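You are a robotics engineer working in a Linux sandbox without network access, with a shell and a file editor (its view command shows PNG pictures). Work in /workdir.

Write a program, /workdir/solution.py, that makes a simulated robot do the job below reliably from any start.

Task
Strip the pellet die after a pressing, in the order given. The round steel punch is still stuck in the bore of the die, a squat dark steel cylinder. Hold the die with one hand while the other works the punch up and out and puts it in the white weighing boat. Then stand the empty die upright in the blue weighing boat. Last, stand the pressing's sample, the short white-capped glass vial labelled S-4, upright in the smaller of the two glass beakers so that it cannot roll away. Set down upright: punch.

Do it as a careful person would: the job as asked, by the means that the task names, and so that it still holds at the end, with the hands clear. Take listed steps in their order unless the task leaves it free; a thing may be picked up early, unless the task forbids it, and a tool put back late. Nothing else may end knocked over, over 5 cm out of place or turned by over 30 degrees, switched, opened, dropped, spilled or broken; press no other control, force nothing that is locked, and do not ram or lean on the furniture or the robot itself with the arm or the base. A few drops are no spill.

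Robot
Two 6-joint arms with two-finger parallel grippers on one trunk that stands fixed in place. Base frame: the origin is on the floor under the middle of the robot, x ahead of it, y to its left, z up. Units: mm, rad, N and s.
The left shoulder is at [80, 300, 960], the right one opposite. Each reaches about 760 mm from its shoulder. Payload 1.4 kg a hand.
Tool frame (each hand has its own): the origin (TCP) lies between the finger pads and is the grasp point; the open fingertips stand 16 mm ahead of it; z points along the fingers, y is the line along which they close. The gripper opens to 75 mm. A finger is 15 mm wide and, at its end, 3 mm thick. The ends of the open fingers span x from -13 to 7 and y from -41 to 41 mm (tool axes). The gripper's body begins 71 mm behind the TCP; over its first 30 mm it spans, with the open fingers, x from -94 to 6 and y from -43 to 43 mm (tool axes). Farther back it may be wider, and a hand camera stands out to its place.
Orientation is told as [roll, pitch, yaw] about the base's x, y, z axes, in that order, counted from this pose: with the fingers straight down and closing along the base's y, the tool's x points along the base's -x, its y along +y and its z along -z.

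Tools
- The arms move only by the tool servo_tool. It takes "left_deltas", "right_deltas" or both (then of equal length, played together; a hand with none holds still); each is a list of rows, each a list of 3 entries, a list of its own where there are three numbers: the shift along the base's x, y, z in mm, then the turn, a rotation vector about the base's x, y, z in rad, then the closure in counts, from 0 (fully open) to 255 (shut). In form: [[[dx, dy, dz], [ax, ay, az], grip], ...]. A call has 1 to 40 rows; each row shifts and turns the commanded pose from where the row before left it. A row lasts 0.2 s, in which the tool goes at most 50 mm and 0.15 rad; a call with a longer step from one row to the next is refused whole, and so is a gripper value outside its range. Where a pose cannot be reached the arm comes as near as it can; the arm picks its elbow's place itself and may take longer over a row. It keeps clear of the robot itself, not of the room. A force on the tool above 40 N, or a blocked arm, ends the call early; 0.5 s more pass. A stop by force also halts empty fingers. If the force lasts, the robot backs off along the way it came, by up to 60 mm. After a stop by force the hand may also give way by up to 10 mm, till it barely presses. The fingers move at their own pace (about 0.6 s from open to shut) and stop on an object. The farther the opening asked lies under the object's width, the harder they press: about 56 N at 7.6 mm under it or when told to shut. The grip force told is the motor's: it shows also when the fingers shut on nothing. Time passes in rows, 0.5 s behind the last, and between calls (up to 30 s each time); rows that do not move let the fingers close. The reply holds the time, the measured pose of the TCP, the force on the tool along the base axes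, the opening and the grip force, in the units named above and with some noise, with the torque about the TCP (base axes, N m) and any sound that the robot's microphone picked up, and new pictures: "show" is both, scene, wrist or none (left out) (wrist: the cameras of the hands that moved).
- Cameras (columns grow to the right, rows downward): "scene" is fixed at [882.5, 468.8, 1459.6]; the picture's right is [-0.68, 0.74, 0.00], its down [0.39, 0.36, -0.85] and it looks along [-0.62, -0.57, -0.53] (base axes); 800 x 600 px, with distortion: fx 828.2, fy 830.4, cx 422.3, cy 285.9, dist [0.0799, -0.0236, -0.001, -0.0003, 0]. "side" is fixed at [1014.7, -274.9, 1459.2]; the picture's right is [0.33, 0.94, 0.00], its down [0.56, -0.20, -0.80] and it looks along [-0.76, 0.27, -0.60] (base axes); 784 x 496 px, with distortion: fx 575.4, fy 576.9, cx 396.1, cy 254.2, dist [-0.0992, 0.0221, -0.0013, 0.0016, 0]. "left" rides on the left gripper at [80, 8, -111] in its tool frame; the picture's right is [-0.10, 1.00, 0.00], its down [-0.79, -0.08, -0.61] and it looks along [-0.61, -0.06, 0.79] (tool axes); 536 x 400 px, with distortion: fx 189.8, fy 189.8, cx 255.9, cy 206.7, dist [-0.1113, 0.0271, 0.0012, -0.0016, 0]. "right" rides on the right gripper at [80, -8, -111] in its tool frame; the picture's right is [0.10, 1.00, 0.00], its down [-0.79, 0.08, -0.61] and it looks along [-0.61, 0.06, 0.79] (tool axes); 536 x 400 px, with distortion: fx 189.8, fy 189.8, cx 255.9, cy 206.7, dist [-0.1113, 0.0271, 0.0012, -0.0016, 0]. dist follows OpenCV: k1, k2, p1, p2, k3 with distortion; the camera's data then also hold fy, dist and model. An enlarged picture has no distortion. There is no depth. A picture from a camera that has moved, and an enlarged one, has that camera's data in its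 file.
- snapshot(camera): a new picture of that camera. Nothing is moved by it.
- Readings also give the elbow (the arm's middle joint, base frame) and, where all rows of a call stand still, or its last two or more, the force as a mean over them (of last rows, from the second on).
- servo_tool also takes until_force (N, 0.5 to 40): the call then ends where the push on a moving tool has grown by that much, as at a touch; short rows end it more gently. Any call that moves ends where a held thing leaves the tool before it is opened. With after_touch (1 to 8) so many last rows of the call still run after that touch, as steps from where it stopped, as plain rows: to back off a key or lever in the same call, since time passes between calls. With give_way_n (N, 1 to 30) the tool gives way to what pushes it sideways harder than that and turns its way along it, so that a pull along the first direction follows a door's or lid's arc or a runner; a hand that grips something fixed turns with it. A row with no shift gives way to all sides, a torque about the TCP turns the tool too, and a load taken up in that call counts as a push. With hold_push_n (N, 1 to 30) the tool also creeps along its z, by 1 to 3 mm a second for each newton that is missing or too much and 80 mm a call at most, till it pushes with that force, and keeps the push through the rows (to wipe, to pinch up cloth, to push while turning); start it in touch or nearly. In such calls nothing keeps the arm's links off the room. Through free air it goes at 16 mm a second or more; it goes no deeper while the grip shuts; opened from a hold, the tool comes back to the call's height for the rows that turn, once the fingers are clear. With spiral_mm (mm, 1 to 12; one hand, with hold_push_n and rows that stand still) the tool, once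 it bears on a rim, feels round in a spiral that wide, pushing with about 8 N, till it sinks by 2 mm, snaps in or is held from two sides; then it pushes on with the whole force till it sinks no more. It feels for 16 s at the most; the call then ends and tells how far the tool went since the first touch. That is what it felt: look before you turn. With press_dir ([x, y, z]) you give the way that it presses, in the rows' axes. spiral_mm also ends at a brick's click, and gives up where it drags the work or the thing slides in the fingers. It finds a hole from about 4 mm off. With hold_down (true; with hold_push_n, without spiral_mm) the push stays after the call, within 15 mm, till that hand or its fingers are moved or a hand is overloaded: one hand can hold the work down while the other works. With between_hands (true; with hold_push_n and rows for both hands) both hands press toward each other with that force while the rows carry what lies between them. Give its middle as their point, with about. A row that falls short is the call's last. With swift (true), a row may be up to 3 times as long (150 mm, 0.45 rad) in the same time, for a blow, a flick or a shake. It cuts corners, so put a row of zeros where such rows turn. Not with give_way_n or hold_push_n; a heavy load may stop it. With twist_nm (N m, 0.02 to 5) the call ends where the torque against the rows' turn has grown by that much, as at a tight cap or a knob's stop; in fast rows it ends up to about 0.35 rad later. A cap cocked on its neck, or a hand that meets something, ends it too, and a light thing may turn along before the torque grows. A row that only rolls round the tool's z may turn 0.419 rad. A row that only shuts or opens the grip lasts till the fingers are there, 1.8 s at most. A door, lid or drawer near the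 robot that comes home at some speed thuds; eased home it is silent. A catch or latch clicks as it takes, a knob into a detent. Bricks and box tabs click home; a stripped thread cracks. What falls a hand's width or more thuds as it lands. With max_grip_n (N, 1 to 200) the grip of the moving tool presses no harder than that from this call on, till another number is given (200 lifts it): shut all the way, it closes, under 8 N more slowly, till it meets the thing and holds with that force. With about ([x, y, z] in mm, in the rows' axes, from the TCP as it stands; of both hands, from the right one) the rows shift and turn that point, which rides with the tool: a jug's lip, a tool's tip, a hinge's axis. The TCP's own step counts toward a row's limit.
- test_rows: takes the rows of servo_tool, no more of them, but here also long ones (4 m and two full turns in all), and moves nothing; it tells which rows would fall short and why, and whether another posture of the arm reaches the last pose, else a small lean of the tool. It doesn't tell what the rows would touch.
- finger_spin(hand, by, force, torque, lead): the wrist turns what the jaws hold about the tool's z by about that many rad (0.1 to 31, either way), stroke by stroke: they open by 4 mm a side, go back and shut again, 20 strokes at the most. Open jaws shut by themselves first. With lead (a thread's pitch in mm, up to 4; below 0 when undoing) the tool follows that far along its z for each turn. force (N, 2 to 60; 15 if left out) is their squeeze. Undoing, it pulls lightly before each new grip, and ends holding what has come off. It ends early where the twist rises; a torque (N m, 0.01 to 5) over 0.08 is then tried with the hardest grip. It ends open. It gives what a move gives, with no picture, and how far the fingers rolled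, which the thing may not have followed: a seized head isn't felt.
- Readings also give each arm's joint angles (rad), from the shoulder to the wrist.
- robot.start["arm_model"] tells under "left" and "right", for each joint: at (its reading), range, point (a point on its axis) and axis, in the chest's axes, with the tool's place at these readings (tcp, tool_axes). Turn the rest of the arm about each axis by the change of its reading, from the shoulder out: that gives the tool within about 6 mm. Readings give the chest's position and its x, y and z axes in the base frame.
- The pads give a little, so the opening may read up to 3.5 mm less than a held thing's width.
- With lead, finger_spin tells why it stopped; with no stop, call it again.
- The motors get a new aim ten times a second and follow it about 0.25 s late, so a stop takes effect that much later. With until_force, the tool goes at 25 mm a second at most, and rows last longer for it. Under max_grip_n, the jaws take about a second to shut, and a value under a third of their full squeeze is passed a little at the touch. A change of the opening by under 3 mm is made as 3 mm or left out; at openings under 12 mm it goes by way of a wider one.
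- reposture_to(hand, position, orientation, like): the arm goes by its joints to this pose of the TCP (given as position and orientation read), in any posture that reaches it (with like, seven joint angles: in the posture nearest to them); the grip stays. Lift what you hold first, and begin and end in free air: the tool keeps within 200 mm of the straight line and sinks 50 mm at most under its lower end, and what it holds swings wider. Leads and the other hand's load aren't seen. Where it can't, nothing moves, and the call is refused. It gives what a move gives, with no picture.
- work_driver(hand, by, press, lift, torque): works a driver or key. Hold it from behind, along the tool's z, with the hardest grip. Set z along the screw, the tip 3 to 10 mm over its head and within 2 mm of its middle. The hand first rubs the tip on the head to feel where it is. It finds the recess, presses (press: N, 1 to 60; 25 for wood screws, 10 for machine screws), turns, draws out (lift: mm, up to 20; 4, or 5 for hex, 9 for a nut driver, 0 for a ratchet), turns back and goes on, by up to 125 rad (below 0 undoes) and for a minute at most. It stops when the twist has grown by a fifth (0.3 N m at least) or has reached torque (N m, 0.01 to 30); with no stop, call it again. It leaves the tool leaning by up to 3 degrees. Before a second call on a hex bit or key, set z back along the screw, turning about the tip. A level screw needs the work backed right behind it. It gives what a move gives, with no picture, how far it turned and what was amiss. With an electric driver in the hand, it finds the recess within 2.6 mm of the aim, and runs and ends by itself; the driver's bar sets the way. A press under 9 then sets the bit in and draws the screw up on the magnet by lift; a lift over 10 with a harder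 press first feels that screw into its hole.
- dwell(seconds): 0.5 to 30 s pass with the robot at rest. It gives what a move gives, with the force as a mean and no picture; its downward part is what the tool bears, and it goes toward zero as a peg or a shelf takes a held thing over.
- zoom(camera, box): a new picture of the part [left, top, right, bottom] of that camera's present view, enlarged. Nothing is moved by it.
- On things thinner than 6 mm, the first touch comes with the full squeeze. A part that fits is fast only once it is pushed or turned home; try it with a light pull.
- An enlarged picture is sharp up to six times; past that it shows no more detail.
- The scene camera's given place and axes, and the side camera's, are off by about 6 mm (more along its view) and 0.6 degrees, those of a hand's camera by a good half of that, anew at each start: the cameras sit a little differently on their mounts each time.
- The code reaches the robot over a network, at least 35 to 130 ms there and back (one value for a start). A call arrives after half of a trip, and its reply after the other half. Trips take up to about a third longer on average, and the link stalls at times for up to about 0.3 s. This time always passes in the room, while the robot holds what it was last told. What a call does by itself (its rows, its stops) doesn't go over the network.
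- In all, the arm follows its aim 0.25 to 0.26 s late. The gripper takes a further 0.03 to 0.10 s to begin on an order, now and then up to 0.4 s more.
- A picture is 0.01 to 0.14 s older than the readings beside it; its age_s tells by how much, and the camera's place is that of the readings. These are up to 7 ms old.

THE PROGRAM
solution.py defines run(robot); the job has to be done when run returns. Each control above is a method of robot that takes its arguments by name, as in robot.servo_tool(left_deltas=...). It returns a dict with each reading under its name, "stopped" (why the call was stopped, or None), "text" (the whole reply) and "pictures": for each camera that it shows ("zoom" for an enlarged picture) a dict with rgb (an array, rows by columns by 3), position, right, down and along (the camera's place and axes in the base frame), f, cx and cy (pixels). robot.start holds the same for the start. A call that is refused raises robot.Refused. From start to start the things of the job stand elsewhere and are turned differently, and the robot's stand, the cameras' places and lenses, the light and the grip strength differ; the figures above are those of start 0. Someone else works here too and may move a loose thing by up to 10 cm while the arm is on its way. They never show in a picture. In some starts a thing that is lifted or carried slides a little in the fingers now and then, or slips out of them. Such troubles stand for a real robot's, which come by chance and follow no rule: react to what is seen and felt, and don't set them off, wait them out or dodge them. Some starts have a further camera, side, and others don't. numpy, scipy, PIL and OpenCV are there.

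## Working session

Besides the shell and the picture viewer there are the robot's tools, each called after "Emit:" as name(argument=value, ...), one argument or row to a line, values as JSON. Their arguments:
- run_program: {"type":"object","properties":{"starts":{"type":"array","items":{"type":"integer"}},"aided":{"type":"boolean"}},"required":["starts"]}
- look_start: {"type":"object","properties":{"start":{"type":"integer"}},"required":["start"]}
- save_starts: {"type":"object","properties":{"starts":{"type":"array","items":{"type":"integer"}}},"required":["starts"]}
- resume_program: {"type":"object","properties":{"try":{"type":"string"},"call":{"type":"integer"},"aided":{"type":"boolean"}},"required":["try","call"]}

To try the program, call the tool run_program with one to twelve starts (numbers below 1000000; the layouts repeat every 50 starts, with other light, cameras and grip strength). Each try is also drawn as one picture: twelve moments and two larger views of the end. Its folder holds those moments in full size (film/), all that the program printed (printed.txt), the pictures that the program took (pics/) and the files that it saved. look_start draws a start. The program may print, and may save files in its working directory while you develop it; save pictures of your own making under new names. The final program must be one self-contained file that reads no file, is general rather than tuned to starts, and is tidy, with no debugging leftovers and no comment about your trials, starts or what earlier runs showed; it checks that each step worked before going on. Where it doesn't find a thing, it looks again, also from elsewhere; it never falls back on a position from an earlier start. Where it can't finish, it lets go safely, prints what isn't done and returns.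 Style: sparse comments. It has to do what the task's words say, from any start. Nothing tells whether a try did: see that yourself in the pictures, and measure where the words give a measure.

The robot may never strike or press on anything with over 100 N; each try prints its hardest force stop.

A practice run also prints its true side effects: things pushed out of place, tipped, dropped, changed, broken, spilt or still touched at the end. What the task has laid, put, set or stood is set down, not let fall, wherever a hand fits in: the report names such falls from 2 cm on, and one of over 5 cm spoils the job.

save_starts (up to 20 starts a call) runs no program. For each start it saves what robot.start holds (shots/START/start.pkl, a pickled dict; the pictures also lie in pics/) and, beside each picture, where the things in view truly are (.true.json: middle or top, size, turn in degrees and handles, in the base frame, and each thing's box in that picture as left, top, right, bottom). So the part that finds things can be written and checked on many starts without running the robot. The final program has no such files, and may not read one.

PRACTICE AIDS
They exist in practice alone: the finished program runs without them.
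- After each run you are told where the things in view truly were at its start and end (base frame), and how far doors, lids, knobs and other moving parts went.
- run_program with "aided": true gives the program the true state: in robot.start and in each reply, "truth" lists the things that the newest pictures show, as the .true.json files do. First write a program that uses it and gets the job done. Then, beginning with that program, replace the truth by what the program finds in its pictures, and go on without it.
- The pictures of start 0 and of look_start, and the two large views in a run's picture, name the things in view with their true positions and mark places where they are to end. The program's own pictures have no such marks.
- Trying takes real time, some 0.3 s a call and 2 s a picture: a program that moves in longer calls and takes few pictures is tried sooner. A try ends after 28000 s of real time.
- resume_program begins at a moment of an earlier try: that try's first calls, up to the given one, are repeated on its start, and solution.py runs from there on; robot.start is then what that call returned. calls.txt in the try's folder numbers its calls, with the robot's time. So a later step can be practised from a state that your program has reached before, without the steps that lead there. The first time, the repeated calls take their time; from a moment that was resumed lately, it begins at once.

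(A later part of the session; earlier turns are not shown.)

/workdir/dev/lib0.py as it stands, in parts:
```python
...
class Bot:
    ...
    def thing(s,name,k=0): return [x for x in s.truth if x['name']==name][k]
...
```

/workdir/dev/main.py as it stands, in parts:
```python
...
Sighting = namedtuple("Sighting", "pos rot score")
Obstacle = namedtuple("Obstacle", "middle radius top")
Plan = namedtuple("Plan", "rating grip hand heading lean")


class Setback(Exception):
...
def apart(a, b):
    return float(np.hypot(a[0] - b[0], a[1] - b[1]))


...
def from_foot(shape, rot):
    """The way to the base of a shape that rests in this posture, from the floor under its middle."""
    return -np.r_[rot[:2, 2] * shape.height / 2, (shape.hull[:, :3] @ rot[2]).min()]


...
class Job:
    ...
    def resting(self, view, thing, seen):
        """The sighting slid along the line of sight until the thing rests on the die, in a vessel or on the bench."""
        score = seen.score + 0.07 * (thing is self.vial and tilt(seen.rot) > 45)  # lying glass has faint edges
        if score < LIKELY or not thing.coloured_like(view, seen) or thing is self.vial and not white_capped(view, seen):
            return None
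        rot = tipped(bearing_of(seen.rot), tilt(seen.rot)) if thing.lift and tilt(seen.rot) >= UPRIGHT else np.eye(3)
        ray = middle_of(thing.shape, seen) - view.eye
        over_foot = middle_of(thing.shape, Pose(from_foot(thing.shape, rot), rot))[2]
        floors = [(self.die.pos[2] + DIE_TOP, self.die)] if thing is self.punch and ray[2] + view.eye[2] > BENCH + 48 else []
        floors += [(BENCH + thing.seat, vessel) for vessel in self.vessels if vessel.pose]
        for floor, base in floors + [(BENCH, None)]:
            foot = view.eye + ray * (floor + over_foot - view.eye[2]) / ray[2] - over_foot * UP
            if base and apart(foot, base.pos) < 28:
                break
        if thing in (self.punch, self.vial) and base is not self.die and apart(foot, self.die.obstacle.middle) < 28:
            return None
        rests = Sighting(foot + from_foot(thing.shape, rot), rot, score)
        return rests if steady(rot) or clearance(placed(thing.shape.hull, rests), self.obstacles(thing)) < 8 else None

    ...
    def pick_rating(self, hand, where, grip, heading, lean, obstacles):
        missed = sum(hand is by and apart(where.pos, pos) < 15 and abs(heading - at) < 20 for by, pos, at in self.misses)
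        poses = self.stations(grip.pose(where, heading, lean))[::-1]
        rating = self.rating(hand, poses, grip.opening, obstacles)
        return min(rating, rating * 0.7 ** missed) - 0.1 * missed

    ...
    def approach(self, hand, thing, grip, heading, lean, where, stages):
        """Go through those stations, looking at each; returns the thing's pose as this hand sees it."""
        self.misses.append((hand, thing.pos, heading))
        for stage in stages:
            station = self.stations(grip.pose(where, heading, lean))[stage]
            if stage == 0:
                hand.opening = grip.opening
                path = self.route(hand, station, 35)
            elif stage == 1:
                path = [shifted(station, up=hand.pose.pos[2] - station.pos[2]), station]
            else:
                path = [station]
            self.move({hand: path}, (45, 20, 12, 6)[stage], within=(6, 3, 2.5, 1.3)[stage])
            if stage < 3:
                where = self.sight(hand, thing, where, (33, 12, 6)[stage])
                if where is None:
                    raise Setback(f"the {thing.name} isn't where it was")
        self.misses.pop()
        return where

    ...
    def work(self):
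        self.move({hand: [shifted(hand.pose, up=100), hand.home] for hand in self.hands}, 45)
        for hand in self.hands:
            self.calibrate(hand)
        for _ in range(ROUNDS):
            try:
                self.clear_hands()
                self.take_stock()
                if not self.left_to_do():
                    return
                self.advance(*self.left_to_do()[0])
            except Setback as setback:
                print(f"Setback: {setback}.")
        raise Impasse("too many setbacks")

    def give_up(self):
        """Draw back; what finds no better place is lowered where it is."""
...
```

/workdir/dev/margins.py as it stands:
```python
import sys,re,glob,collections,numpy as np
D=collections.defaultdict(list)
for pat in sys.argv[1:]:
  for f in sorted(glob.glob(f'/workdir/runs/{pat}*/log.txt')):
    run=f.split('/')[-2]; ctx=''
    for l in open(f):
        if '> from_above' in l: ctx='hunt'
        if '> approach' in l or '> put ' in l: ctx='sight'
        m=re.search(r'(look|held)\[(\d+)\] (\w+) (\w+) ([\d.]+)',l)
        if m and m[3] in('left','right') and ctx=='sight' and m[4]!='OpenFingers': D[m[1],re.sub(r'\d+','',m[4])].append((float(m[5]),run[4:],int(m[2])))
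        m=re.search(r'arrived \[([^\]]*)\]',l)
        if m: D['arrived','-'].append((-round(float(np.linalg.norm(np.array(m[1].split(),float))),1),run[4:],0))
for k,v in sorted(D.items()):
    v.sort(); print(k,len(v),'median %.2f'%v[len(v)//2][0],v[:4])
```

Emit:
run_program(
  starts=[22,23,24,25,26,27,28,29,30,31],
  aided=true,
)

```text
start 22: the program ran to its end; ended at 160 s after 151 calls; force stops 0; side effects: none; picture: runs/022_start22/film.png
truly, at the start (base frame, mm): pellet die middle [500.0, 50.0, 880.0], turned -90.0 degrees; die punch middle [500.0, 50.0, 893.0], turned -90.0 degrees; weighing boat middle [535.0, 340.0, 870.0], turned -28.0 degrees; weighing boat middle [637.0, 40.0, 870.0], turned -144.0 degrees; vial middle [460.0, -150.0, 890.0], turned -90.0 degrees; small beaker middle [508.0, -262.0, 898.0], turned -55.0 degrees; vial cap middle [460.0, -150.0, 917.0], turned -90.0 degrees; teaspoon middle [690.0, 280.0, 867.0], turned -86.0 degrees; tall vial middle [700.0, 500.0, 908.0], turned -90.0 degrees; vial cap middle [700.0, 500.0, 953.0], turned -90.0 degrees; stirring rod middle [680.0, -300.0, 863.0], turned -88.0 degrees; balance tare button middle [802.0, 250.0, 917.0], slid to -0.0 (shut 0.0, open 2.0)
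truly, at the end (base frame, mm): pellet die middle [635.0, 41.0, 887.0], turned -85.0 degrees; die punch middle [532.0, 340.0, 889.0], turned -3.0 degrees; weighing boat middle [538.0, 341.0, 870.0], turned -28.0 degrees; weighing boat middle [635.0, 41.0, 870.0], turned -144.0 degrees; vial middle [508.0, -266.0, 893.0], turned -104.0 degrees; small beaker middle [508.0, -264.0, 898.0], turned -54.0 degrees; vial cap middle [508.0, -266.0, 920.0], turned -104.0 degrees; stirring rod middle [680.0, -300.0, 863.0], turned -88.0 degrees; teaspoon middle [690.0, 280.0, 867.0], turned -86.0 degrees; vial cap middle [700.0, 500.0, 953.0], turned -90.0 degrees; tall vial middle [700.0, 500.0, 908.0], turned -90.0 degrees
truly, parts that move: balance tare button slides from 0 (shut) to 2 (open) mm: -0 at the start, -0 to -0 on the way, -0 at the end; pellet press power button slides from 0 (shut) to 2 (open) mm: -0 at the start, -0 to -0 on the way, -0 at the end; balance right door slides from 0 (shut) to 150 (open) mm: 0 at the start, 0 to 0 on the way, 0 at the end; pellet press guard door turns from 0 (shut) to 115 (open) degrees: 0 at the start, 0 to 0 on the way, 0 at the end; pellet press release button slides from 0 (shut) to 2 (open) mm: -0 at the start, -0 to -0 on the way, -0 at the end; mixer cup slides from 0 (shut) to 3 (open) mm: -0 at the start, -0 to -0 on the way, -0 at the end; top bench unit drawer slides from 0 (shut) to 475 (open) mm: 0 at the start, 0 to 0 on the way, 0 at the end
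Done: the punch, the die and the vial stand in their places.

start 23: the program ran to its end; ended at 155 s after 145 calls; force stops 0; side effects: none; picture: runs/022_start23/film.png
truly, at the start (base frame, mm): pellet die middle [450.0, 50.0, 880.0], turned -90.0 degrees; die punch middle [450.0, 50.0, 893.0], turned -90.0 degrees; weighing boat middle [411.0, 141.0, 870.0], turned -18.0 degrees; weighing boat middle [504.0, -49.0, 870.0], turned 104.0 degrees; vial middle [410.0, -150.0, 890.0], turned -90.0 degrees; small beaker middle [543.0, -259.0, 898.0], turned 83.0 degrees; vial cap middle [410.0, -150.0, 917.0], turned -90.0 degrees; stirring rod middle [630.0, -300.0, 863.0], turned -88.0 degrees; teaspoon middle [640.0, 280.0, 867.0], turned -86.0 degrees; tall vial middle [650.0, 500.0, 908.0], turned -90.0 degrees; vial cap middle [650.0, 500.0, 953.0], turned -90.0 degrees; pellet press power button middle [730.0, -355.0, 955.0], slid to -0.0 (shut 0.0, open 2.0); balance tare button middle [752.0, 250.0, 917.0], slid to -0.0 (shut 0.0, open 2.0); pellet press release button middle [757.0, -355.0, 976.0], slid to -0.0 (shut 0.0, open 2.0); vortex mixer middle [717.0, -520.0, 897.0], turned -90.0 degrees; mixer cup middle [720.0, -520.0, 942.0], slid to -0.0 (shut 0.0, open 3.0)
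truly, at the end (base frame, mm): pellet die middle [502.0, -50.0, 887.0], turned -120.0 degrees; die punch middle [407.0, 144.0, 889.0], turned -43.0 degrees; weighing boat middle [412.0, 140.0, 870.0], turned -18.0 degrees; weighing boat middle [502.0, -50.0, 870.0], turned 104.0 degrees; vial middle [543.0, -258.0, 893.0], turned -105.0 degrees; small beaker middle [543.0, -259.0, 898.0], turned 83.0 degrees; vial cap middle [543.0, -258.0, 920.0], turned -105.0 degrees; stirring rod middle [630.0, -300.0, 863.0], turned -88.0 degrees; vial cap middle [650.0, 500.0, 953.0], turned -90.0 degrees; teaspoon middle [640.0, 280.0, 867.0], turned -86.0 degrees; tall vial middle [650.0, 500.0, 908.0], turned -90.0 degrees; pellet press power button middle [730.0, -355.0, 955.0], slid to -0.0 (shut 0.0, open 2.0); pellet press release button middle [757.0, -355.0, 976.0], slid to -0.0 (shut 0.0, open 2.0)
truly, parts that move: pellet press power button slides from 0 (shut) to 2 (open) mm: -0 at the start, -0 to -0 on the way, -0 at the end; balance tare button slides from 0 (shut) to 2 (open) mm: -0 at the start, -0 to -0 on the way, -0 at the end; pellet press release button slides from 0 (shut) to 2 (open) mm: -0 at the start, -0 to -0 on the way, -0 at the end; mixer cup slides from 0 (shut) to 3 (open) mm: -0 at the start, -0 to -0 on the way, -0 at the end; pellet press guard door turns from 0 (shut) to 115 (open) degrees: 0 at the start, 0 to 0 on the way, 0 at the end; pellet press start button slides from 0 (shut) to 2 (open) mm: -0 at the start, -0 to -0 on the way, -0 at the end
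Done: the punch, the die and the vial stand in their places.

start 24: the program ran to its end; ended at 229 s after 198 calls; force stops 0; side effects: none; picture: runs/022_start24/film.png
truly, at the start (base frame, mm): pellet die middle [500.0, 0.0, 880.0], turned -90.0 degrees; die punch middle [500.0, 0.0, 893.0], turned -90.0 degrees; weighing boat middle [605.0, 280.0, 870.0], turned 96.0 degrees; weighing boat middle [593.0, 93.0, 870.0], turned 6.0 degrees; vial middle [460.0, -200.0, 890.0], turned -90.0 degrees; small beaker middle [559.0, -254.0, 898.0], turned -96.0 degrees; vial cap middle [460.0, -200.0, 917.0], turned -90.0 degrees; stirring rod middle [680.0, -350.0, 863.0], turned -88.0 degrees; teaspoon middle [690.0, 230.0, 867.0], turned -86.0 degrees; tall vial middle [700.0, 450.0, 908.0], turned -90.0 degrees; vial cap middle [700.0, 450.0, 953.0], turned -90.0 degrees; pellet press power button middle [780.0, -405.0, 955.0], slid to -0.0 (shut 0.0, open 2.0); balance tare button middle [802.0, 200.0, 917.0], slid to -0.0 (shut 0.0, open 2.0); top bench unit drawer middle [650.0, -600.0, 688.0], slid to 0.0 (shut 0.0, open 475.0); tall vial middle [700.0, 627.0, 911.0], turned -80.0 degrees; vial cap middle [700.0, 627.0, 956.0], turned -80.0 degrees
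truly, at the end (base frame, mm): pellet die middle [593.0, 93.0, 887.0], turned -81.0 degrees; die punch middle [603.0, 280.0, 889.0], turned 48.0 degrees; weighing boat middle [605.0, 280.0, 870.0], turned 96.0 degrees; weighing boat middle [593.0, 93.0, 870.0], turned 6.0 degrees; vial middle [559.0, -255.0, 893.0], turned -95.0 degrees; small beaker middle [559.0, -254.0, 898.0], turned -95.0 degrees; vial cap middle [559.0, -255.0, 920.0], turned -95.0 degrees; vial cap middle [700.0, 450.0, 953.0], turned -90.0 degrees; stirring rod middle [680.0, -350.0, 863.0], turned -88.0 degrees; tall vial middle [700.0, 450.0, 908.0], turned -90.0 degrees; teaspoon middle [690.0, 230.0, 867.0], turned -86.0 degrees
truly, parts that move: pellet press power button slides from 0 (shut) to 2 (open) mm: -0 at the start, -0 to -0 on the way, -0 at the end; balance tare button slides from 0 (shut) to 2 (open) mm: -0 at the start, -0 to -0 on the way, -0 at the end; top bench unit drawer slides from 0 (shut) to 475 (open) mm: 0 at the start, 0 to 0 on the way, 0 at the end; balance right door slides from 0 (shut) to 150 (open) mm: 0 at the start, 0 to 0 on the way, 0 at the end; pellet press guard door turns from 0 (shut) to 115 (open) degrees: 0 at the start, 0 to 0 on the way, 0 at the end; mixer cup slides from 0 (shut) to 3 (open) mm: -0 at the start, -0 to -0 on the way, -0 at the end
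Setback: the punch left the fingers.
Done: the punch, the die and the vial stand in their places.

start 25: the program ran to its end; ended at 183 s after 163 calls; force stops 0; side effects: none; picture: runs/022_start25/film.png
truly, at the start (base frame, mm): pellet die middle [450.0, -50.0, 880.0], turned -90.0 degrees; die punch middle [450.0, -50.0, 893.0], turned -90.0 degrees; weighing boat middle [392.0, 252.0, 870.0], turned 54.0 degrees; weighing boat middle [574.0, 5.0, 870.0], turned 152.0 degrees; vial middle [410.0, -250.0, 890.0], turned -90.0 degrees; small beaker middle [502.0, -379.0, 898.0], turned -102.0 degrees; vial cap middle [410.0, -250.0, 917.0], turned -90.0 degrees; tall vial middle [650.0, 400.0, 908.0], turned -90.0 degrees; vial cap middle [650.0, 400.0, 953.0], turned -90.0 degrees; teaspoon middle [640.0, 180.0, 867.0], turned -86.0 degrees; stirring rod middle [630.0, -400.0, 863.0], turned -88.0 degrees; tall vial middle [650.0, 577.0, 911.0], turned -80.0 degrees; vial cap middle [650.0, 577.0, 956.0], turned -80.0 degrees; balance tare button middle [752.0, 150.0, 917.0], slid to -0.0 (shut 0.0, open 2.0); vial middle [650.0, 608.0, 893.0], turned -88.0 degrees; vial cap middle [650.0, 608.0, 920.0], turned -88.0 degrees
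truly, at the end (base frame, mm): pellet die middle [571.0, 5.0, 887.0], turned -70.0 degrees; die punch middle [390.0, 252.0, 889.0], turned -59.0 degrees; weighing boat middle [393.0, 251.0, 870.0], turned 54.0 degrees; weighing boat middle [571.0, 5.0, 870.0], turned 151.0 degrees; vial middle [502.0, -380.0, 893.0], turned -110.0 degrees; small beaker middle [502.0, -379.0, 898.0], turned -102.0 degrees; vial cap middle [502.0, -380.0, 920.0], turned -110.0 degrees; vial cap middle [650.0, 400.0, 953.0], turned -90.0 degrees; tall vial middle [650.0, 400.0, 908.0], turned -90.0 degrees; stirring rod middle [630.0, -400.0, 863.0], turned -88.0 degrees; teaspoon middle [640.0, 180.0, 867.0], turned -86.0 degrees; vial cap middle [650.0, 577.0, 956.0], turned -80.0 degrees; tall vial middle [650.0, 577.0, 911.0], turned -80.0 degrees; vial cap middle [650.0, 608.0, 920.0], turned -88.0 degrees; vial middle [650.0, 608.0, 893.0], turned -88.0 degrees
truly, parts that move: balance tare button slides from 0 (shut) to 2 (open) mm: -0 at the start, -0 to -0 on the way, -0 at the end; pellet press power button slides from 0 (shut) to 2 (open) mm: -0 at the start, -0 to -0 on the way, -0 at the end; pellet press release button slides from 0 (shut) to 2 (open) mm: -0 at the start, -0 to -0 on the way, -0 at the end; balance right door slides from 0 (shut) to 150 (open) mm: 0 at the start, 0 to 0 on the way, 0 at the end; pellet press start button slides from 0 (shut) to 2 (open) mm: -0 at the start, -0 to -0 on the way, -0 at the end; pellet press guard door turns from 0 (shut) to 115 (open) degrees: 0 at the start, 0 to 0 on the way, 0 at the end; mixer cup slides from 0 (shut) to 3 (open) mm: -0 at the start, -0 to -0 on the way, -0 at the end
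Setback: the die isn't where it was.
Done: the punch, the die and the vial stand in their places.

start 26: the program ran to its end; ended at 216 s after 202 calls; force stops 0; side effects: none; picture: runs/022_start26/film.png
truly, at the start (base frame, mm): pellet die middle [500.0, 0.0, 880.0], turned -90.0 degrees; die punch middle [500.0, 0.0, 893.0], turned -90.0 degrees; weighing boat middle [485.0, 129.0, 870.0], turned -173.0 degrees; weighing boat middle [605.0, 39.0, 870.0], turned -164.0 degrees; vial middle [460.0, -200.0, 890.0], turned -90.0 degrees; small beaker middle [587.0, -243.0, 898.0], turned 97.0 degrees; vial cap middle [460.0, -200.0, 917.0], turned -90.0 degrees; stirring rod middle [680.0, -350.0, 863.0], turned -88.0 degrees; teaspoon middle [690.0, 230.0, 867.0], turned -86.0 degrees; tall vial middle [700.0, 450.0, 908.0], turned -90.0 degrees; vial cap middle [700.0, 450.0, 953.0], turned -90.0 degrees; pellet press power button middle [780.0, -405.0, 955.0], slid to -0.0 (shut 0.0, open 2.0); balance tare button middle [802.0, 200.0, 917.0], slid to -0.0 (shut 0.0, open 2.0); top bench unit drawer middle [650.0, -600.0, 688.0], slid to 0.0 (shut 0.0, open 475.0); tall vial middle [700.0, 627.0, 911.0], turned -80.0 degrees; vial cap middle [700.0, 627.0, 956.0], turned -80.0 degrees
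truly, at the end (base frame, mm): pellet die middle [604.0, 39.0, 887.0], turned -86.0 degrees; die punch middle [480.0, 131.0, 889.0], turned -40.0 degrees; weighing boat middle [487.0, 128.0, 870.0], turned -173.0 degrees; weighing boat middle [604.0, 39.0, 870.0], turned -165.0 degrees; vial middle [594.0, -241.0, 893.0], turned -95.0 degrees; small beaker middle [587.0, -243.0, 898.0], turned 97.0 degrees; vial cap middle [594.0, -241.0, 920.0], turned -95.0 degrees; vial cap middle [700.0, 450.0, 953.0], turned -90.0 degrees; stirring rod middle [680.0, -350.0, 863.0], turned -88.0 degrees; tall vial middle [700.0, 450.0, 908.0], turned -90.0 degrees; teaspoon middle [690.0, 230.0, 867.0], turned -86.0 degrees
truly, parts that move: pellet press power button slides from 0 (shut) to 2 (open) mm: -0 at the start, -0 to -0 on the way, -0 at the end; balance tare button slides from 0 (shut) to 2 (open) mm: -0 at the start, -0 to -0 on the way, -0 at the end; top bench unit drawer slides from 0 (shut) to 475 (open) mm: 0 at the start, 0 to 0 on the way, 0 at the end; pellet press guard door turns from 0 (shut) to 115 (open) degrees: 0 at the start, 0 to 0 on the way, 0 at the end; pellet press start button slides from 0 (shut) to 2 (open) mm: -0 at the start, -0 to -0 on the way, -0 at the end; balance right door slides from 0 (shut) to 150 (open) mm: 0 at the start, 0 to 0 on the way, 0 at the end; pellet press release button slides from 0 (shut) to 2 (open) mm: -0 at the start, -0 to -0 on the way, -0 at the end; mixer cup slides from 0 (shut) to 3 (open) mm: -0 at the start, -0 to -0 on the way, -0 at the end
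Setback: the die isn't where it was.
Done: the punch, the die and the vial stand in their places.

start 27: the program ran to its end; ended at 148 s after 137 calls; force stops 0; side effects: none; picture: runs/022_start27/film.png
truly, at the start (base frame, mm): pellet die middle [400.0, -50.0, 880.0], turned -90.0 degrees; die punch middle [400.0, -50.0, 893.0], turned -90.0 degrees; weighing boat middle [493.0, 49.0, 870.0], turned 171.0 degrees; weighing boat middle [435.0, -179.0, 870.0], turned -14.0 degrees; vial middle [360.0, -250.0, 890.0], turned -90.0 degrees; small beaker middle [519.0, -351.0, 898.0], turned -33.0 degrees; vial cap middle [360.0, -250.0, 917.0], turned -90.0 degrees; tall vial middle [600.0, 400.0, 908.0], turned -90.0 degrees; vial cap middle [600.0, 400.0, 953.0], turned -90.0 degrees; teaspoon middle [590.0, 180.0, 867.0], turned -86.0 degrees; stirring rod middle [580.0, -400.0, 863.0], turned -88.0 degrees; tall vial middle [600.0, 577.0, 911.0], turned -80.0 degrees; balance tare button middle [702.0, 150.0, 917.0], slid to -0.0 (shut 0.0, open 2.0); vial cap middle [600.0, 577.0, 956.0], turned -80.0 degrees; vial middle [600.0, 608.0, 893.0], turned -88.0 degrees; vial cap middle [600.0, 608.0, 920.0], turned -88.0 degrees
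truly, at the end (base frame, mm): pellet die middle [435.0, -179.0, 887.0], turned -110.0 degrees; die punch middle [490.0, 49.0, 889.0], turned -19.0 degrees; weighing boat middle [494.0, 49.0, 870.0], turned 171.0 degrees; weighing boat middle [435.0, -179.0, 870.0], turned -14.0 degrees; vial middle [517.0, -351.0, 893.0], turned -105.0 degrees; small beaker middle [518.0, -350.0, 898.0], turned -35.0 degrees; vial cap middle [517.0, -351.0, 920.0], turned -105.0 degrees; vial cap middle [600.0, 400.0, 953.0], turned -90.0 degrees; tall vial middle [600.0, 400.0, 908.0], turned -90.0 degrees; stirring rod middle [580.0, -400.0, 863.0], turned -88.0 degrees; teaspoon middle [590.0, 180.0, 867.0], turned -86.0 degrees; pellet press power button middle [680.0, -455.0, 955.0], slid to -0.0 (shut 0.0, open 2.0); vial cap middle [600.0, 577.0, 956.0], turned -80.0 degrees; tall vial middle [600.0, 577.0, 911.0], turned -80.0 degrees; pellet press release button middle [707.0, -455.0, 976.0], slid to -0.0 (shut 0.0, open 2.0); vial cap middle [600.0, 608.0, 920.0], turned -88.0 degrees
truly, parts that move: balance tare button slides from 0 (shut) to 2 (open) mm: -0 at the start, -0 to -0 on the way, -0 at the end; pellet press power button slides from 0 (shut) to 2 (open) mm: -0 at the start, -0 to -0 on the way, -0 at the end; pellet press release button slides from 0 (shut) to 2 (open) mm: -0 at the start, -0 to -0 on the way, -0 at the end; balance right door slides from 0 (shut) to 150 (open) mm: 0 at the start, 0 to 0 on the way, 0 at the end; pellet press start button slides from 0 (shut) to 2 (open) mm: -0 at the start, -0 to -0 on the way, -0 at the end; mixer cup slides from 0 (shut) to 3 (open) mm: -0 at the start, -0 to -0 on the way, -0 at the end
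Done: the punch, the die and the vial stand in their places.

start 28: the program ran to its end; ended at 182 s after 182 calls; force stops 0; side effects: none; picture: runs/022_start28/film.png
truly, at the start (base frame, mm): pellet die middle [400.0, -50.0, 880.0], turned -90.0 degrees; die punch middle [400.0, -50.0, 893.0], turned -90.0 degrees; weighing boat middle [403.0, 266.0, 870.0], turned 114.0 degrees; weighing boat middle [516.0, -93.0, 870.0], turned 125.0 degrees; vial middle [360.0, -250.0, 890.0], turned -90.0 degrees; small beaker middle [455.0, -209.0, 898.0], turned 142.0 degrees; vial cap middle [360.0, -250.0, 917.0], turned -90.0 degrees; stirring rod middle [580.0, -400.0, 863.0], turned -88.0 degrees; tall vial middle [600.0, 400.0, 908.0], turned -90.0 degrees; vial cap middle [600.0, 400.0, 953.0], turned -90.0 degrees; teaspoon middle [590.0, 180.0, 867.0], turned -86.0 degrees; pellet press power button middle [680.0, -455.0, 955.0], slid to -0.0 (shut 0.0, open 2.0); balance tare button middle [702.0, 150.0, 917.0], slid to -0.0 (shut 0.0, open 2.0); tall vial middle [600.0, 577.0, 911.0], turned -80.0 degrees; vial cap middle [600.0, 577.0, 956.0], turned -80.0 degrees; pellet press release button middle [707.0, -455.0, 976.0], slid to -0.0 (shut 0.0, open 2.0)
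truly, at the end (base frame, mm): pellet die middle [514.0, -95.0, 887.0], turned -105.0 degrees; die punch middle [404.0, 268.0, 889.0], turned -33.0 degrees; weighing boat middle [405.0, 266.0, 870.0], turned 114.0 degrees; weighing boat middle [514.0, -95.0, 870.0], turned 126.0 degrees; vial middle [453.0, -207.0, 893.0], turned -90.0 degrees; small beaker middle [455.0, -209.0, 898.0], turned 142.0 degrees; vial cap middle [453.0, -207.0, 920.0], turned -90.0 degrees; vial cap middle [600.0, 400.0, 953.0], turned -90.0 degrees; tall vial middle [600.0, 400.0, 908.0], turned -90.0 degrees; stirring rod middle [580.0, -400.0, 863.0], turned -88.0 degrees; teaspoon middle [590.0, 180.0, 867.0], turned -86.0 degrees; balance tare button middle [702.0, 150.0, 917.0], slid to -0.0 (shut 0.0, open 2.0); pellet press guard door middle [761.0, -379.0, 1100.0], turned to 0.0 degrees (shut 0.0, open 115.0); vial rack middle [617.0, 624.0, 888.0], turned -90.0 degrees
truly, parts that move: pellet press power button slides from 0 (shut) to 2 (open) mm: -0 at the start, -0 to -0 on the way, -0 at the end; balance tare button slides from 0 (shut) to 2 (open) mm: -0 at the start, -0 to -0 on the way, -0 at the end; pellet press release button slides from 0 (shut) to 2 (open) mm: -0 at the start, -0 to -0 on the way, -0 at the end; pellet press start button slides from 0 (shut) to 2 (open) mm: -0 at the start, -0 to -0 on the way, -0 at the end; pellet press guard door turns from 0 (shut) to 115 (open) degrees: 0 at the start, 0 to 0 on the way, 0 at the end
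Done: the punch, the die and the vial stand in their places.

start 29: the program ran to its end; ended at 184 s after 175 calls; force stops 0; side effects: none; picture: runs/022_start29/film.png
truly, at the start (base frame, mm): pellet die middle [450.0, 0.0, 880.0], turned -90.0 degrees; die punch middle [450.0, 0.0, 893.0], turned -90.0 degrees; weighing boat middle [509.0, 319.0, 870.0], turned 95.0 degrees; weighing boat middle [550.0, 42.0, 870.0], turned -121.0 degrees; vial middle [410.0, -200.0, 890.0], turned -90.0 degrees; small beaker middle [524.0, -316.0, 898.0], turned 142.0 degrees; vial cap middle [410.0, -200.0, 917.0], turned -90.0 degrees; stirring rod middle [630.0, -350.0, 863.0], turned -88.0 degrees; teaspoon middle [640.0, 230.0, 867.0], turned -86.0 degrees; tall vial middle [650.0, 450.0, 908.0], turned -90.0 degrees; vial cap middle [650.0, 450.0, 953.0], turned -90.0 degrees; pellet press power button middle [730.0, -405.0, 955.0], slid to -0.0 (shut 0.0, open 2.0); balance tare button middle [752.0, 200.0, 917.0], slid to -0.0 (shut 0.0, open 2.0); pellet press release button middle [757.0, -405.0, 976.0], slid to -0.0 (shut 0.0, open 2.0); tall vial middle [650.0, 627.0, 911.0], turned -80.0 degrees; pellet press start button middle [785.0, -405.0, 998.0], slid to -0.0 (shut 0.0, open 2.0)
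truly, at the end (base frame, mm): pellet die middle [550.0, 44.0, 887.0], turned -74.0 degrees; die punch middle [509.0, 319.0, 889.0], turned 2.0 degrees; weighing boat middle [510.0, 319.0, 870.0], turned 95.0 degrees; weighing boat middle [550.0, 44.0, 870.0], turned -122.0 degrees; vial middle [524.0, -315.0, 893.0], turned -109.0 degrees; small beaker middle [524.0, -316.0, 898.0], turned 142.0 degrees; vial cap middle [524.0, -315.0, 920.0], turned -109.0 degrees; vial cap middle [650.0, 450.0, 953.0], turned -90.0 degrees; stirring rod middle [630.0, -350.0, 863.0], turned -88.0 degrees; tall vial middle [650.0, 450.0, 908.0], turned -90.0 degrees; teaspoon middle [640.0, 230.0, 867.0], turned -86.0 degrees; vial cap middle [650.0, 627.0, 956.0], turned -80.0 degrees
truly, parts that move: pellet press power button slides from 0 (shut) to 2 (open) mm: -0 at the start, -0 to -0 on the way, -0 at the end; balance tare button slides from 0 (shut) to 2 (open) mm: -0 at the start, -0 to -0 on the way, -0 at the end; pellet press release button slides from 0 (shut) to 2 (open) mm: -0 at the start, -0 to -0 on the way, -0 at the end; pellet press start button slides from 0 (shut) to 2 (open) mm: -0 at the start, -0 to -0 on the way, -0 at the end; balance right door slides from 0 (shut) to 150 (open) mm: 0 at the start, 0 to 0 on the way, 0 at the end; pellet press guard door turns from 0 (shut) to 115 (open) degrees: 0 at the start, 0 to 0 on the way, 0 at the end; mixer cup slides from 0 (shut) to 3 (open) mm: -0 at the start, -0 to -0 on the way, -0 at the end; pellet press ram slides from 0 (shut) to 10 (open) mm: -0 at the start, -0 to -0 on the way, -0 at the end
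Done: the punch, the die and the vial stand in their places.

start 30: the program ran to its end; ended at 199 s after 176 calls; force stops 0; side effects: none; picture: runs/022_start30/film.png
truly, at the start (base frame, mm): pellet die middle [500.0, -50.0, 880.0], turned -90.0 degrees; die punch middle [500.0, -50.0, 893.0], turned -90.0 degrees; weighing boat middle [589.0, 235.0, 870.0], turned 34.0 degrees; weighing boat middle [623.0, -124.0, 870.0], turned 147.0 degrees; vial middle [460.0, -250.0, 890.0], turned -90.0 degrees; small beaker middle [517.0, -134.0, 898.0], turned -74.0 degrees; vial cap middle [460.0, -250.0, 917.0], turned -90.0 degrees; tall vial middle [700.0, 400.0, 908.0], turned -90.0 degrees; teaspoon middle [690.0, 180.0, 867.0], turned -86.0 degrees; vial cap middle [700.0, 400.0, 953.0], turned -90.0 degrees; stirring rod middle [680.0, -400.0, 863.0], turned -88.0 degrees; tall vial middle [700.0, 577.0, 911.0], turned -80.0 degrees; vial cap middle [700.0, 577.0, 956.0], turned -80.0 degrees; balance tare button middle [802.0, 150.0, 917.0], slid to -0.0 (shut 0.0, open 2.0); vial middle [700.0, 608.0, 893.0], turned -88.0 degrees; vial cap middle [700.0, 608.0, 920.0], turned -88.0 degrees
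truly, at the end (base frame, mm): pellet die middle [620.0, -125.0, 887.0], turned -135.0 degrees; die punch middle [583.0, 236.0, 889.0], turned -50.0 degrees; weighing boat middle [590.0, 235.0, 870.0], turned 34.0 degrees; weighing boat middle [620.0, -125.0, 870.0], turned 147.0 degrees; vial middle [450.0, -124.0, 893.0], turned -75.0 degrees; small beaker middle [452.0, -122.0, 898.0], turned -70.0 degrees; vial cap middle [450.0, -124.0, 920.0], turned -75.0 degrees; vial cap middle [700.0, 400.0, 953.0], turned -90.0 degrees; stirring rod middle [680.0, -400.0, 863.0], turned -88.0 degrees; tall vial middle [700.0, 400.0, 908.0], turned -90.0 degrees; teaspoon middle [690.0, 180.0, 867.0], turned -86.0 degrees; vial cap middle [700.0, 577.0, 956.0], turned -80.0 degrees
truly, parts that move: balance tare button slides from 0 (shut) to 2 (open) mm: -0 at the start, -0 to -0 on the way, -0 at the end; pellet press power button slides from 0 (shut) to 2 (open) mm: -0 at the start, -0 to -0 on the way, -0 at the end; balance right door slides from 0 (shut) to 150 (open) mm: 0 at the start, 0 to 0 on the way, 0 at the end; pellet press release button slides from 0 (shut) to 2 (open) mm: -0 at the start, -0 to -0 on the way, -0 at the end
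Done: the punch, the die and the vial stand in their places.

start 31: the program ran to its end; ended at 157 s after 149 calls; force stops 0; side effects: none; picture: runs/022_start31/film.png
truly, at the start (base frame, mm): pellet die middle [400.0, -50.0, 880.0], turned -90.0 degrees; die punch middle [400.0, -50.0, 893.0], turned -90.0 degrees; weighing boat middle [399.0, 148.0, 870.0], turned 81.0 degrees; weighing boat middle [517.0, -23.0, 870.0], turned 41.0 degrees; vial middle [360.0, -250.0, 890.0], turned -90.0 degrees; small beaker middle [441.0, -291.0, 898.0], turned 116.0 degrees; stirring rod middle [580.0, -400.0, 863.0], turned -88.0 degrees; vial cap middle [360.0, -250.0, 917.0], turned -90.0 degrees; tall vial middle [600.0, 400.0, 908.0], turned -90.0 degrees; vial cap middle [600.0, 400.0, 953.0], turned -90.0 degrees; teaspoon middle [590.0, 180.0, 867.0], turned -86.0 degrees; pellet press power button middle [680.0, -455.0, 955.0], slid to -0.0 (shut 0.0, open 2.0); pellet press release button middle [707.0, -455.0, 976.0], slid to -0.0 (shut 0.0, open 2.0); pellet press start button middle [735.0, -455.0, 998.0], slid to -0.0 (shut 0.0, open 2.0); balance tare button middle [702.0, 150.0, 917.0], slid to -0.0 (shut 0.0, open 2.0); tall vial middle [600.0, 577.0, 911.0], turned -80.0 degrees
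truly, at the end (base frame, mm): pellet die middle [516.0, -23.0, 887.0], turned -100.0 degrees; die punch middle [395.0, 151.0, 889.0], turned -30.0 degrees; weighing boat middle [401.0, 147.0, 870.0], turned 81.0 degrees; weighing boat middle [516.0, -23.0, 870.0], turned 40.0 degrees; vial middle [438.0, -289.0, 893.0], turned -95.0 degrees; small beaker middle [441.0, -291.0, 898.0], turned 116.0 degrees; vial cap middle [438.0, -289.0, 920.0], turned -95.0 degrees; vial cap middle [600.0, 400.0, 953.0], turned -90.0 degrees; tall vial middle [600.0, 400.0, 908.0], turned -90.0 degrees; stirring rod middle [580.0, -400.0, 863.0], turned -88.0 degrees; teaspoon middle [590.0, 180.0, 867.0], turned -86.0 degrees; pellet press power button middle [680.0, -455.0, 955.0], slid to -0.0 (shut 0.0, open 2.0); vial cap middle [600.0, 577.0, 956.0], turned -80.0 degrees; pellet press release button middle [707.0, -455.0, 976.0], slid to -0.0 (shut 0.0, open 2.0); tall vial middle [600.0, 577.0, 911.0], turned -80.0 degrees; vial cap middle [600.0, 608.0, 920.0], turned -88.0 degrees
truly, parts that move: pellet press power button slides from 0 (shut) to 2 (open) mm: -0 at the start, -0 to -0 on the way, -0 at the end; pellet press release button slides from 0 (shut) to 2 (open) mm: -0 at the start, -0 to -0 on the way, -0 at the end; pellet press start button slides from 0 (shut) to 2 (open) mm: -0 at the start, -0 to -0 on the way, -0 at the end; balance tare button slides from 0 (shut) to 2 (open) mm: -0 at the start, -0 to -0 on the way, -0 at the end; balance right door slides from 0 (shut) to 150 (open) mm: 0 at the start, 0 to 0 on the way, 0 at the end; pellet press guard door turns from 0 (shut) to 115 (open) degrees: 0 at the start, 0 to 0 on the way, 0 at the end
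Setback: the die left the fingers.
Done: the punch, the die and the vial stand in their places.
```

```bash
cd /workdir; for s in 24 25 26 30 31; do ./lg2 022_start$s | grep -vE 'MOVE off|plan_transfer|approach.*\[2, 3\]' | cut -c1-165 | head -19; done; python dev/margins.py 022
```

```text
 0.0 #0 cwd /workdir/runs/022_start24
 4.7 #15 stock B[590.6 99.4] W[604. 283.5] die [501.1 -0.9] | vial [ 461.4 -201. 859. ]
 4.7 #15 > approach right die 95 59 [0, 1]
 22.4 #20 > approach left die -85 63 [0, 1, 2, 3]
 53.2 #45 STOPPED stopped in row 10 (left hand): the held thing left the tool; the commanded pose is now the measured one
 64.7 #58 study[20] scene punch [478.9 54.7 874.2] axis [-0.93, -0.36, 0.07] 0.58 | true [454. 47. 876.] tilt 86
 64.7 #59 study[21] side punch [431.7 33.1 873.9] axis [0.92, 0.38, -0.0] 0.35 | true [454. 47. 876.] tilt 86
 64.7 #59 > from_above left 120
 73.8 #61 study[22] left punch [480.8 52. 873.8] axis [-0.93, -0.37, 0.05] 0.60 | true [454. 47. 876.] tilt 86
 78.9 #62 stock B[594.1 92.2] W[605.4 279.7] die [499.7 -2.] | vial [ 462.2 -201.5 859. ] | punch [480.3 52.4 874.7] TILT 87
 78.9 #62 > set_upright punch
 78.9 #62 > approach right punch 21 -35 [0, 1, 2, 3]
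 87.7 #68 DEPTH PUNCH 0.59 -> 0.63 [-2.7 -1. 0.7]
 98.2 #80 > put_aside right
121.0 #99 stock B[594.6 91.] W[605.7 278.8] die [499.9 -2.3] | vial [ 462.5 -201.7 859. ] | punch [ 484. -108.]
121.0 #99 > approach left punch -40 40 [0, 1, 2, 3]
140.4 #116 > put left white boat
161.0 #136 stock B[594.8 90.6] W[606.1 278.5] die [499.9 -2.3] | vial [ 462.5 -201.7 859. ] | punch [603.2 280. 863. ]
161.0 #136 > approach left die -30 35 [0, 1, 2, 3]
 0.0 #0 cwd /workdir/runs/022_start25
 4.8 #23 stock B[577.3 -9.] W[394.8 234.8] die [449.2 -60.9] | vial [ 408.9 -261. 859. ]
 4.8 #23 > approach right die 95 59 [0, 1]
 23.8 #27 > approach left die -85 63 [0, 1, 2, 3]
 54.2 #50 > put left white boat
 78.0 #71 stock B[573.1 -5.3] W[393.2 237.3] die [447.7 -60.4] | vial [ 407.7 -260.8 859. ] | punch [387.1 240. 863. ]
 78.0 #71 > approach left die -40 40 [0, 1, 2, 3]
 86.5 #75 DEPTH DIE 0.17 -> 0.19 [ 5.7 -3.3 -2.4]
 86.5 #75 ! pick the die isn't where it was
 91.2 #82 study[37] scene die [ 491.8 -108. 895.4] axis [-0.38, 0.88, -0.29] 0.16 | true [527. -81. 880.] tilt 0
 91.2 #83 study[38] side die [ 469.8 -106.2 884. ] axis [0.88, 0.48, 0.01] 0.31 | true [527. -81. 880.] tilt 0
 91.2 #85 study[39] scene die [581.6 0.6 884.2] axis [-0.47, -0.88, -0.02] 0.46 | true [527. -81. 880.] tilt 0
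 91.2 #86 study[40] scene die [ 317.3 -113.9 885.4] axis [-0.18, -0.98, 0.01] 0.53 | true [527. -81. 880.] tilt 0
 91.2 #90 stock B[572.3 -4.6] W[392.5 238.] die [525.2 -90.9] | vial [ 407.4 -260.8 859. ] | punch [386.8 240.4 863. ]
 91.2 #90 > approach left die -50 40 [0, 1, 2, 3]
129.7 #107 > put left blue boat
151.3 #131 stock B[569. -4.1] W[392.3 238.2] die [568.5 -3.6 867. ] | vial [ 407.3 -260.8 859. ] | punch [386.7 240.5 863. ]
151.3 #131 > approach right vial 10 20 [0, 1, 2, 3]
166.3 #145 > put right small beaker
 0.0 #0 cwd /workdir/runs/022_start26
 4.8 #23 stock B[609.9 56.5] W[489.1 144.9] die [505.3 16.4] | vial [ 466.9 -183.1 859. ]
 4.8 #23 roomier_spot left 0.34 = [545.3 -83.6] 
 4.8 #23 > approach right die 40 35 [0, 1, 2, 3]
 28.1 #34 > put_aside right
 46.2 #54 stock B[609.9 56.4] W[489.1 144.9] die [540.9 -86.] | vial [ 466.9 -183.1 859. ]
 46.2 #54 > approach right die 75 59 [0, 1]
 53.7 #58 > approach left die -85 63 [0, 1, 2, 3]
 85.8 #84 > put left white boat
109.3 #106 stock B[609.9 56.4] W[490.8 144.3] die [540.1 -86.1] | vial [ 466.8 -183.2 859. ] | punch [483.4 146.6 863. ]
109.3 #106 > approach left die -40 45 [0, 1, 2, 3]
119.5 #112 DEPTH DIE 0.14 -> 0.15 [-3. 2.7 0.9]
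119.5 #112 ! pick the die isn't where it was
125.6 #120 study[47] scene die [541.2 -42.5 884.3] axis [0.98, -0.21, 0.01] 0.22 | true [566. -44. 880.] tilt 0
125.6 #121 study[48] side die [567.8 -43.6 856.4] axis [-0.0, -0.0, 1.0] 0.64 | true [566. -44. 880.] tilt 0
125.6 #121 > from_above right 120
135.8 #123 study[49] right die [530. -54.1 879.2] axis [0.97, 0.22, -0.03] 0.25 | true [566. -44. 880.] tilt 0
141.3 #126 stock B[609.9 56.3] W[490.8 144.2] die [569. -44.4] | vial [ 466.8 -183.3 859. ] | punch [483.5 146.8 863. ]
141.3 #126 > approach left die -30 45 [0, 1, 2, 3]
 0.0 #0 cwd /workdir/runs/022_start30
 4.9 #15 stock B[ 606.6 -132.] W[573.3 228.5] die [484.3 -52.3] | vial [ 443.6 -251.1 859. ]
 4.9 #15 roomier_spot left -0.15 = [484.3 27.7] 
 4.9 #15 > approach right die 70 30 [0, 1, 2, 3]
 34.4 #34 > put_aside right
 50.7 #53 stock B[ 606.7 -127.5] W[573.3 231.8] die [481.8 29.5] | vial [ 443.4 -250.7 859. ]
 50.7 #53 > approach right die 100 59 [0, 1]
 61.5 #58 > approach left die -80 63 [0, 1, 2, 3]
 93.2 #81 > put left white boat
118.9 #102 stock B[ 606.7 -127.] W[573.8 232.1] die [481.4 30.3] | vial [ 443.3 -250.4 859. ] | punch [567.8 234.9 863. ]
118.9 #102 > approach right die 40 40 [0, 1, 2, 3]
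138.5 #118 > put right blue boat
158.9 #140 stock B[ 603.7 -127.8] W[573.7 232.1] die [ 604. -126.9 867. ] | vial [ 443.3 -250.4 859. ] | punch [567.8 234.9 863. ]
158.9 #140 > approach right vial 10 20 [0, 1, 2, 3]
172.8 #151 > put right small beaker
196.8 #176 stock B[ 603.7 -127.8] W[573.8 232.2] die [ 604. -127. 867.] | vial [ 433.3 -124. 863. ] | punch [567.8 234.9 863. ]
196.8 #176 end; real 367 {'servo_tool': 250, 'zoom': 80, 'snapshot': 10}
 0.0 #0 cwd /workdir/runs/022_start31
 4.7 #15 stock B[520.6 -8.8] W[403.3 162.8] die [403. -35.] | vial [ 361.5 -233.7 859. ]
 4.7 #15 > approach right die 65 59 [0, 1]
 18.2 #20 > approach left die -110 63 [0, 1, 2, 3]
 52.9 #47 > put left white boat
 76.8 #70 stock B[520.2 -9.1] W[405.2 161.7] die [402.7 -35.2] | vial [ 361. -234.2 859. ] | punch [398.2 165.7 863. ]
 76.8 #70 > approach right die 40 30 [0, 1, 2, 3]
 91.8 #81 STOPPED stopped in row 1 (right hand): the held thing left the tool; the commanded pose is now the measured one
 91.8 #81 ! pick the die left the fingers
 96.6 #89 stock B[519.9 -9.3] W[405. 161.7] die [398.7 -38.3] | vial [ 361.2 -234.4 859. ] | punch [398.4 165.9 863. ]
 96.6 #89 > approach right die 40 30 [0, 1, 2, 3]
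110.8 #100 > put right blue boat
126.4 #117 stock B[519.3 -9.5] W[405.2 161.7] die [519.1 -9.9 867. ] | vial [ 361.4 -234.2 859. ] | punch [398.2 165.7 863. ]
126.4 #117 > approach right vial 10 20 [0, 1, 2, 3]
138.8 #128 > put right small beaker
155.2 #149 stock B[519.4 -9.5] W[405.3 161.7] die [519.1 -9.9 867. ] | vial [ 438.6 -273.5 863. ] | punch [398.5 165.9 863. ]
155.2 #149 end; real 266 {'servo_tool': 155, 'zoom': 74, 'snapshot': 8}
('arrived', '-') 45 median -1.00 [(-3.6, 'start28', 0), (-2.7, 'start29', 0), (-2.5, 'start26', 0), (-1.9, 'start30', 0)]
('held', 'DIE') 30 median 0.59 [(0.54, 'start26', 55), (0.55, 'start27', 26), (0.55, 'start28', 56), (0.55, 'start30', 40)]
('held', 'LABELLED_VIAL') 30 median 0.54 [(0.35, 'start27', 44), (0.39, 'start29', 63), (0.46, 'start29', 67), (0.48, 'start22', 44)]
('held', 'LOADED') 4 median 0.64 [(0.58, 'start30', 10), (0.6, 'start30', 11), (0.64, 'start26', 17), (0.65, 'start26', 18)]
('held', 'PUNCH') 23 median 0.63 [(0.52, 'start25', 21), (0.56, 'start25', 23), (0.57, 'start31', 16), (0.58, 'start31', 14)]
('look', 'BEAKER') 20 median 0.68 [(0.42, 'start28', 70), (0.51, 'start27', 41), (0.53, 'start31', 50), (0.54, 'start23', 41)]
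('look', 'BOAT') 40 median 0.77 [(0.54, 'start26', 56), (0.68, 'start30', 39), (0.68, 'start31', 36), (0.69, 'start28', 55)]
('look', 'DIE') 37 median 0.60 [(0.14, 'start26', 41), (0.17, 'start25', 31), (0.55, 'start27', 25), (0.56, 'start26', 54)]
('look', 'LOADED') 66 median 0.61 [(0.52, 'start28', 36), (0.52, 'start30', 9), (0.55, 'start26', 26), (0.55, 'start26', 28)]
('look', 'PUNCH') 6 median 0.75 [(0.57, 'start24', 23), (0.59, 'start24', 24), (0.74, 'start24', 34), (0.75, 'start24', 35)]
('look', 'VIAL') 30 median 0.68 [(0.62, 'start27', 39), (0.64, 'start27', 37), (0.65, 'start26', 68), (0.66, 'start27', 38)]
```

```bash
cd /workdir; cat > dev/tiles.py <<'EOF'
import sys,cv2,numpy as np
ims=[]
for a in sys.argv[1:]:
    run,ks=a.split(':')
    for k in map(int,ks.split(',')):
        im=cv2.imread(f'/workdir/runs/{run}/looks{k//20}.jpg'); r,c=divmod(k%20,5); ims.append(im[r*300:r*300+300,c*400:c*400+400])
while len(ims)%4: ims.append(np.zeros_like(ims[0]))
cv2.imwrite('/workdir/dev/tiles.jpg',np.vstack([np.hstack(ims[k:k+4]) for k in range(0,len(ims),4)]))
EOF
python dev/tiles.py 022_start26:47,48,49,56 022_start25:39,40 022_start28:70 022_start27:44
```

```text
(no output)
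```

View /workdir/dev/tiles.jpg

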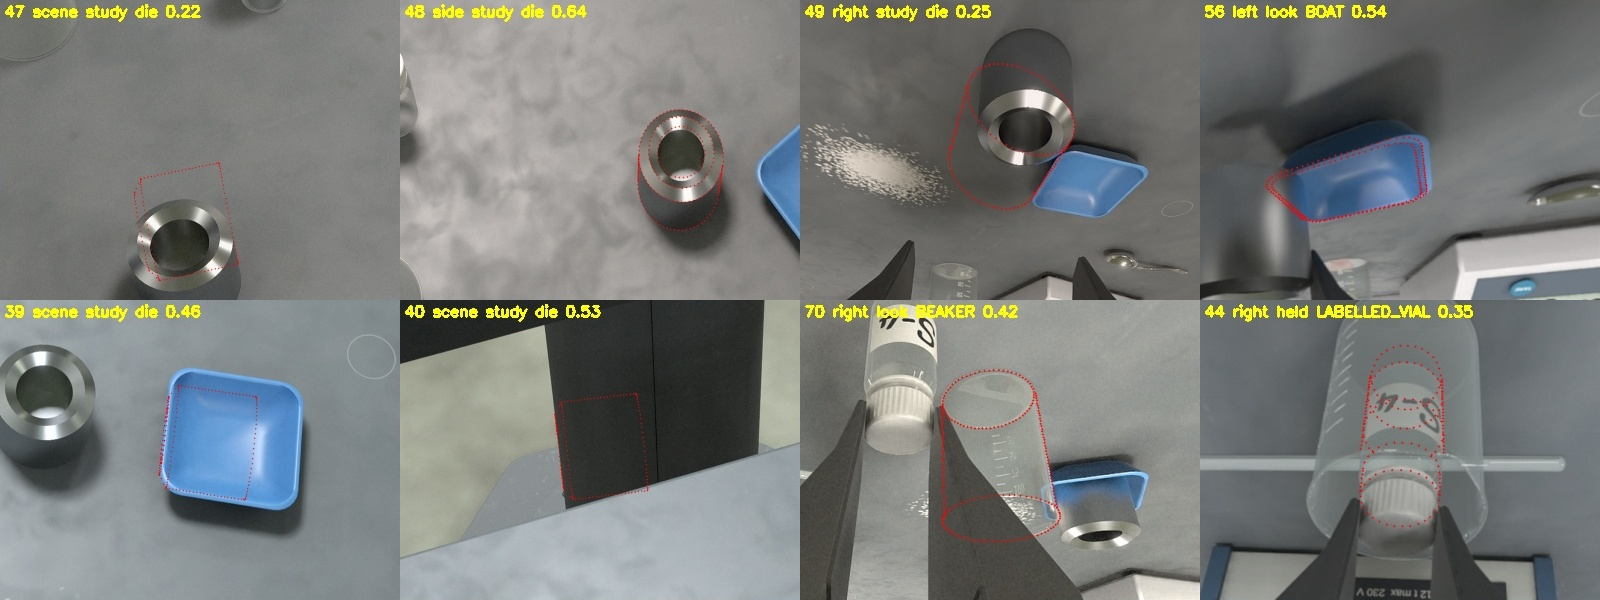

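```bash
cd /workdir/dev; python - <<'EOF'
s=open('main.py').read()
def rep(a,b,n=1):
    global s
    assert s.count(a)==n,(a,s.count(a))
    s=s.replace(a,b)
rep('''        rests = Sighting(foot + from_foot(thing.shape, rot), rot, score)
''','''        pos = foot + from_foot(thing.shape, rot)
        rests = Sighting(pos, rot, score - 0.04 * sum(miss.thing is thing and apart(miss.pos, pos) < 15 for miss in self.misses))
''')
rep('''Plan = namedtuple("Plan", "rating grip hand heading lean")
''','''Plan = namedtuple("Plan", "rating grip hand heading lean")
Miss = namedtuple("Miss", "thing pos hand heading")
''')
rep('''        missed = sum(hand is by and apart(where.pos, pos) < 15 and abs(heading - at) < 20 for by, pos, at in self.misses)
''','''        missed = sum(miss.hand is hand and apart(miss.pos, where.pos) < 15 and abs(miss.heading - heading) < 20
                     for miss in self.misses)
''')
rep('self.misses.append((hand, thing.pos, heading))','self.misses.append(Miss(thing, thing.pos, hand, heading))')
rep('''            except Setback as setback:
                print(f"Setback: {setback}.")


def run''','''            except (Setback, self.robot.Refused) as setback:
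                print(f"Setback: {setback}.")


def run''')
open('main.py','w').write(s)
EOF
python -c "import main"; for s in $(seq 0 39); do [ -f ../shots/$s/pics/000_side.png ] || echo -n "$s "; done; awk 'length>130' main.py | wc -l
```

```text
0
```

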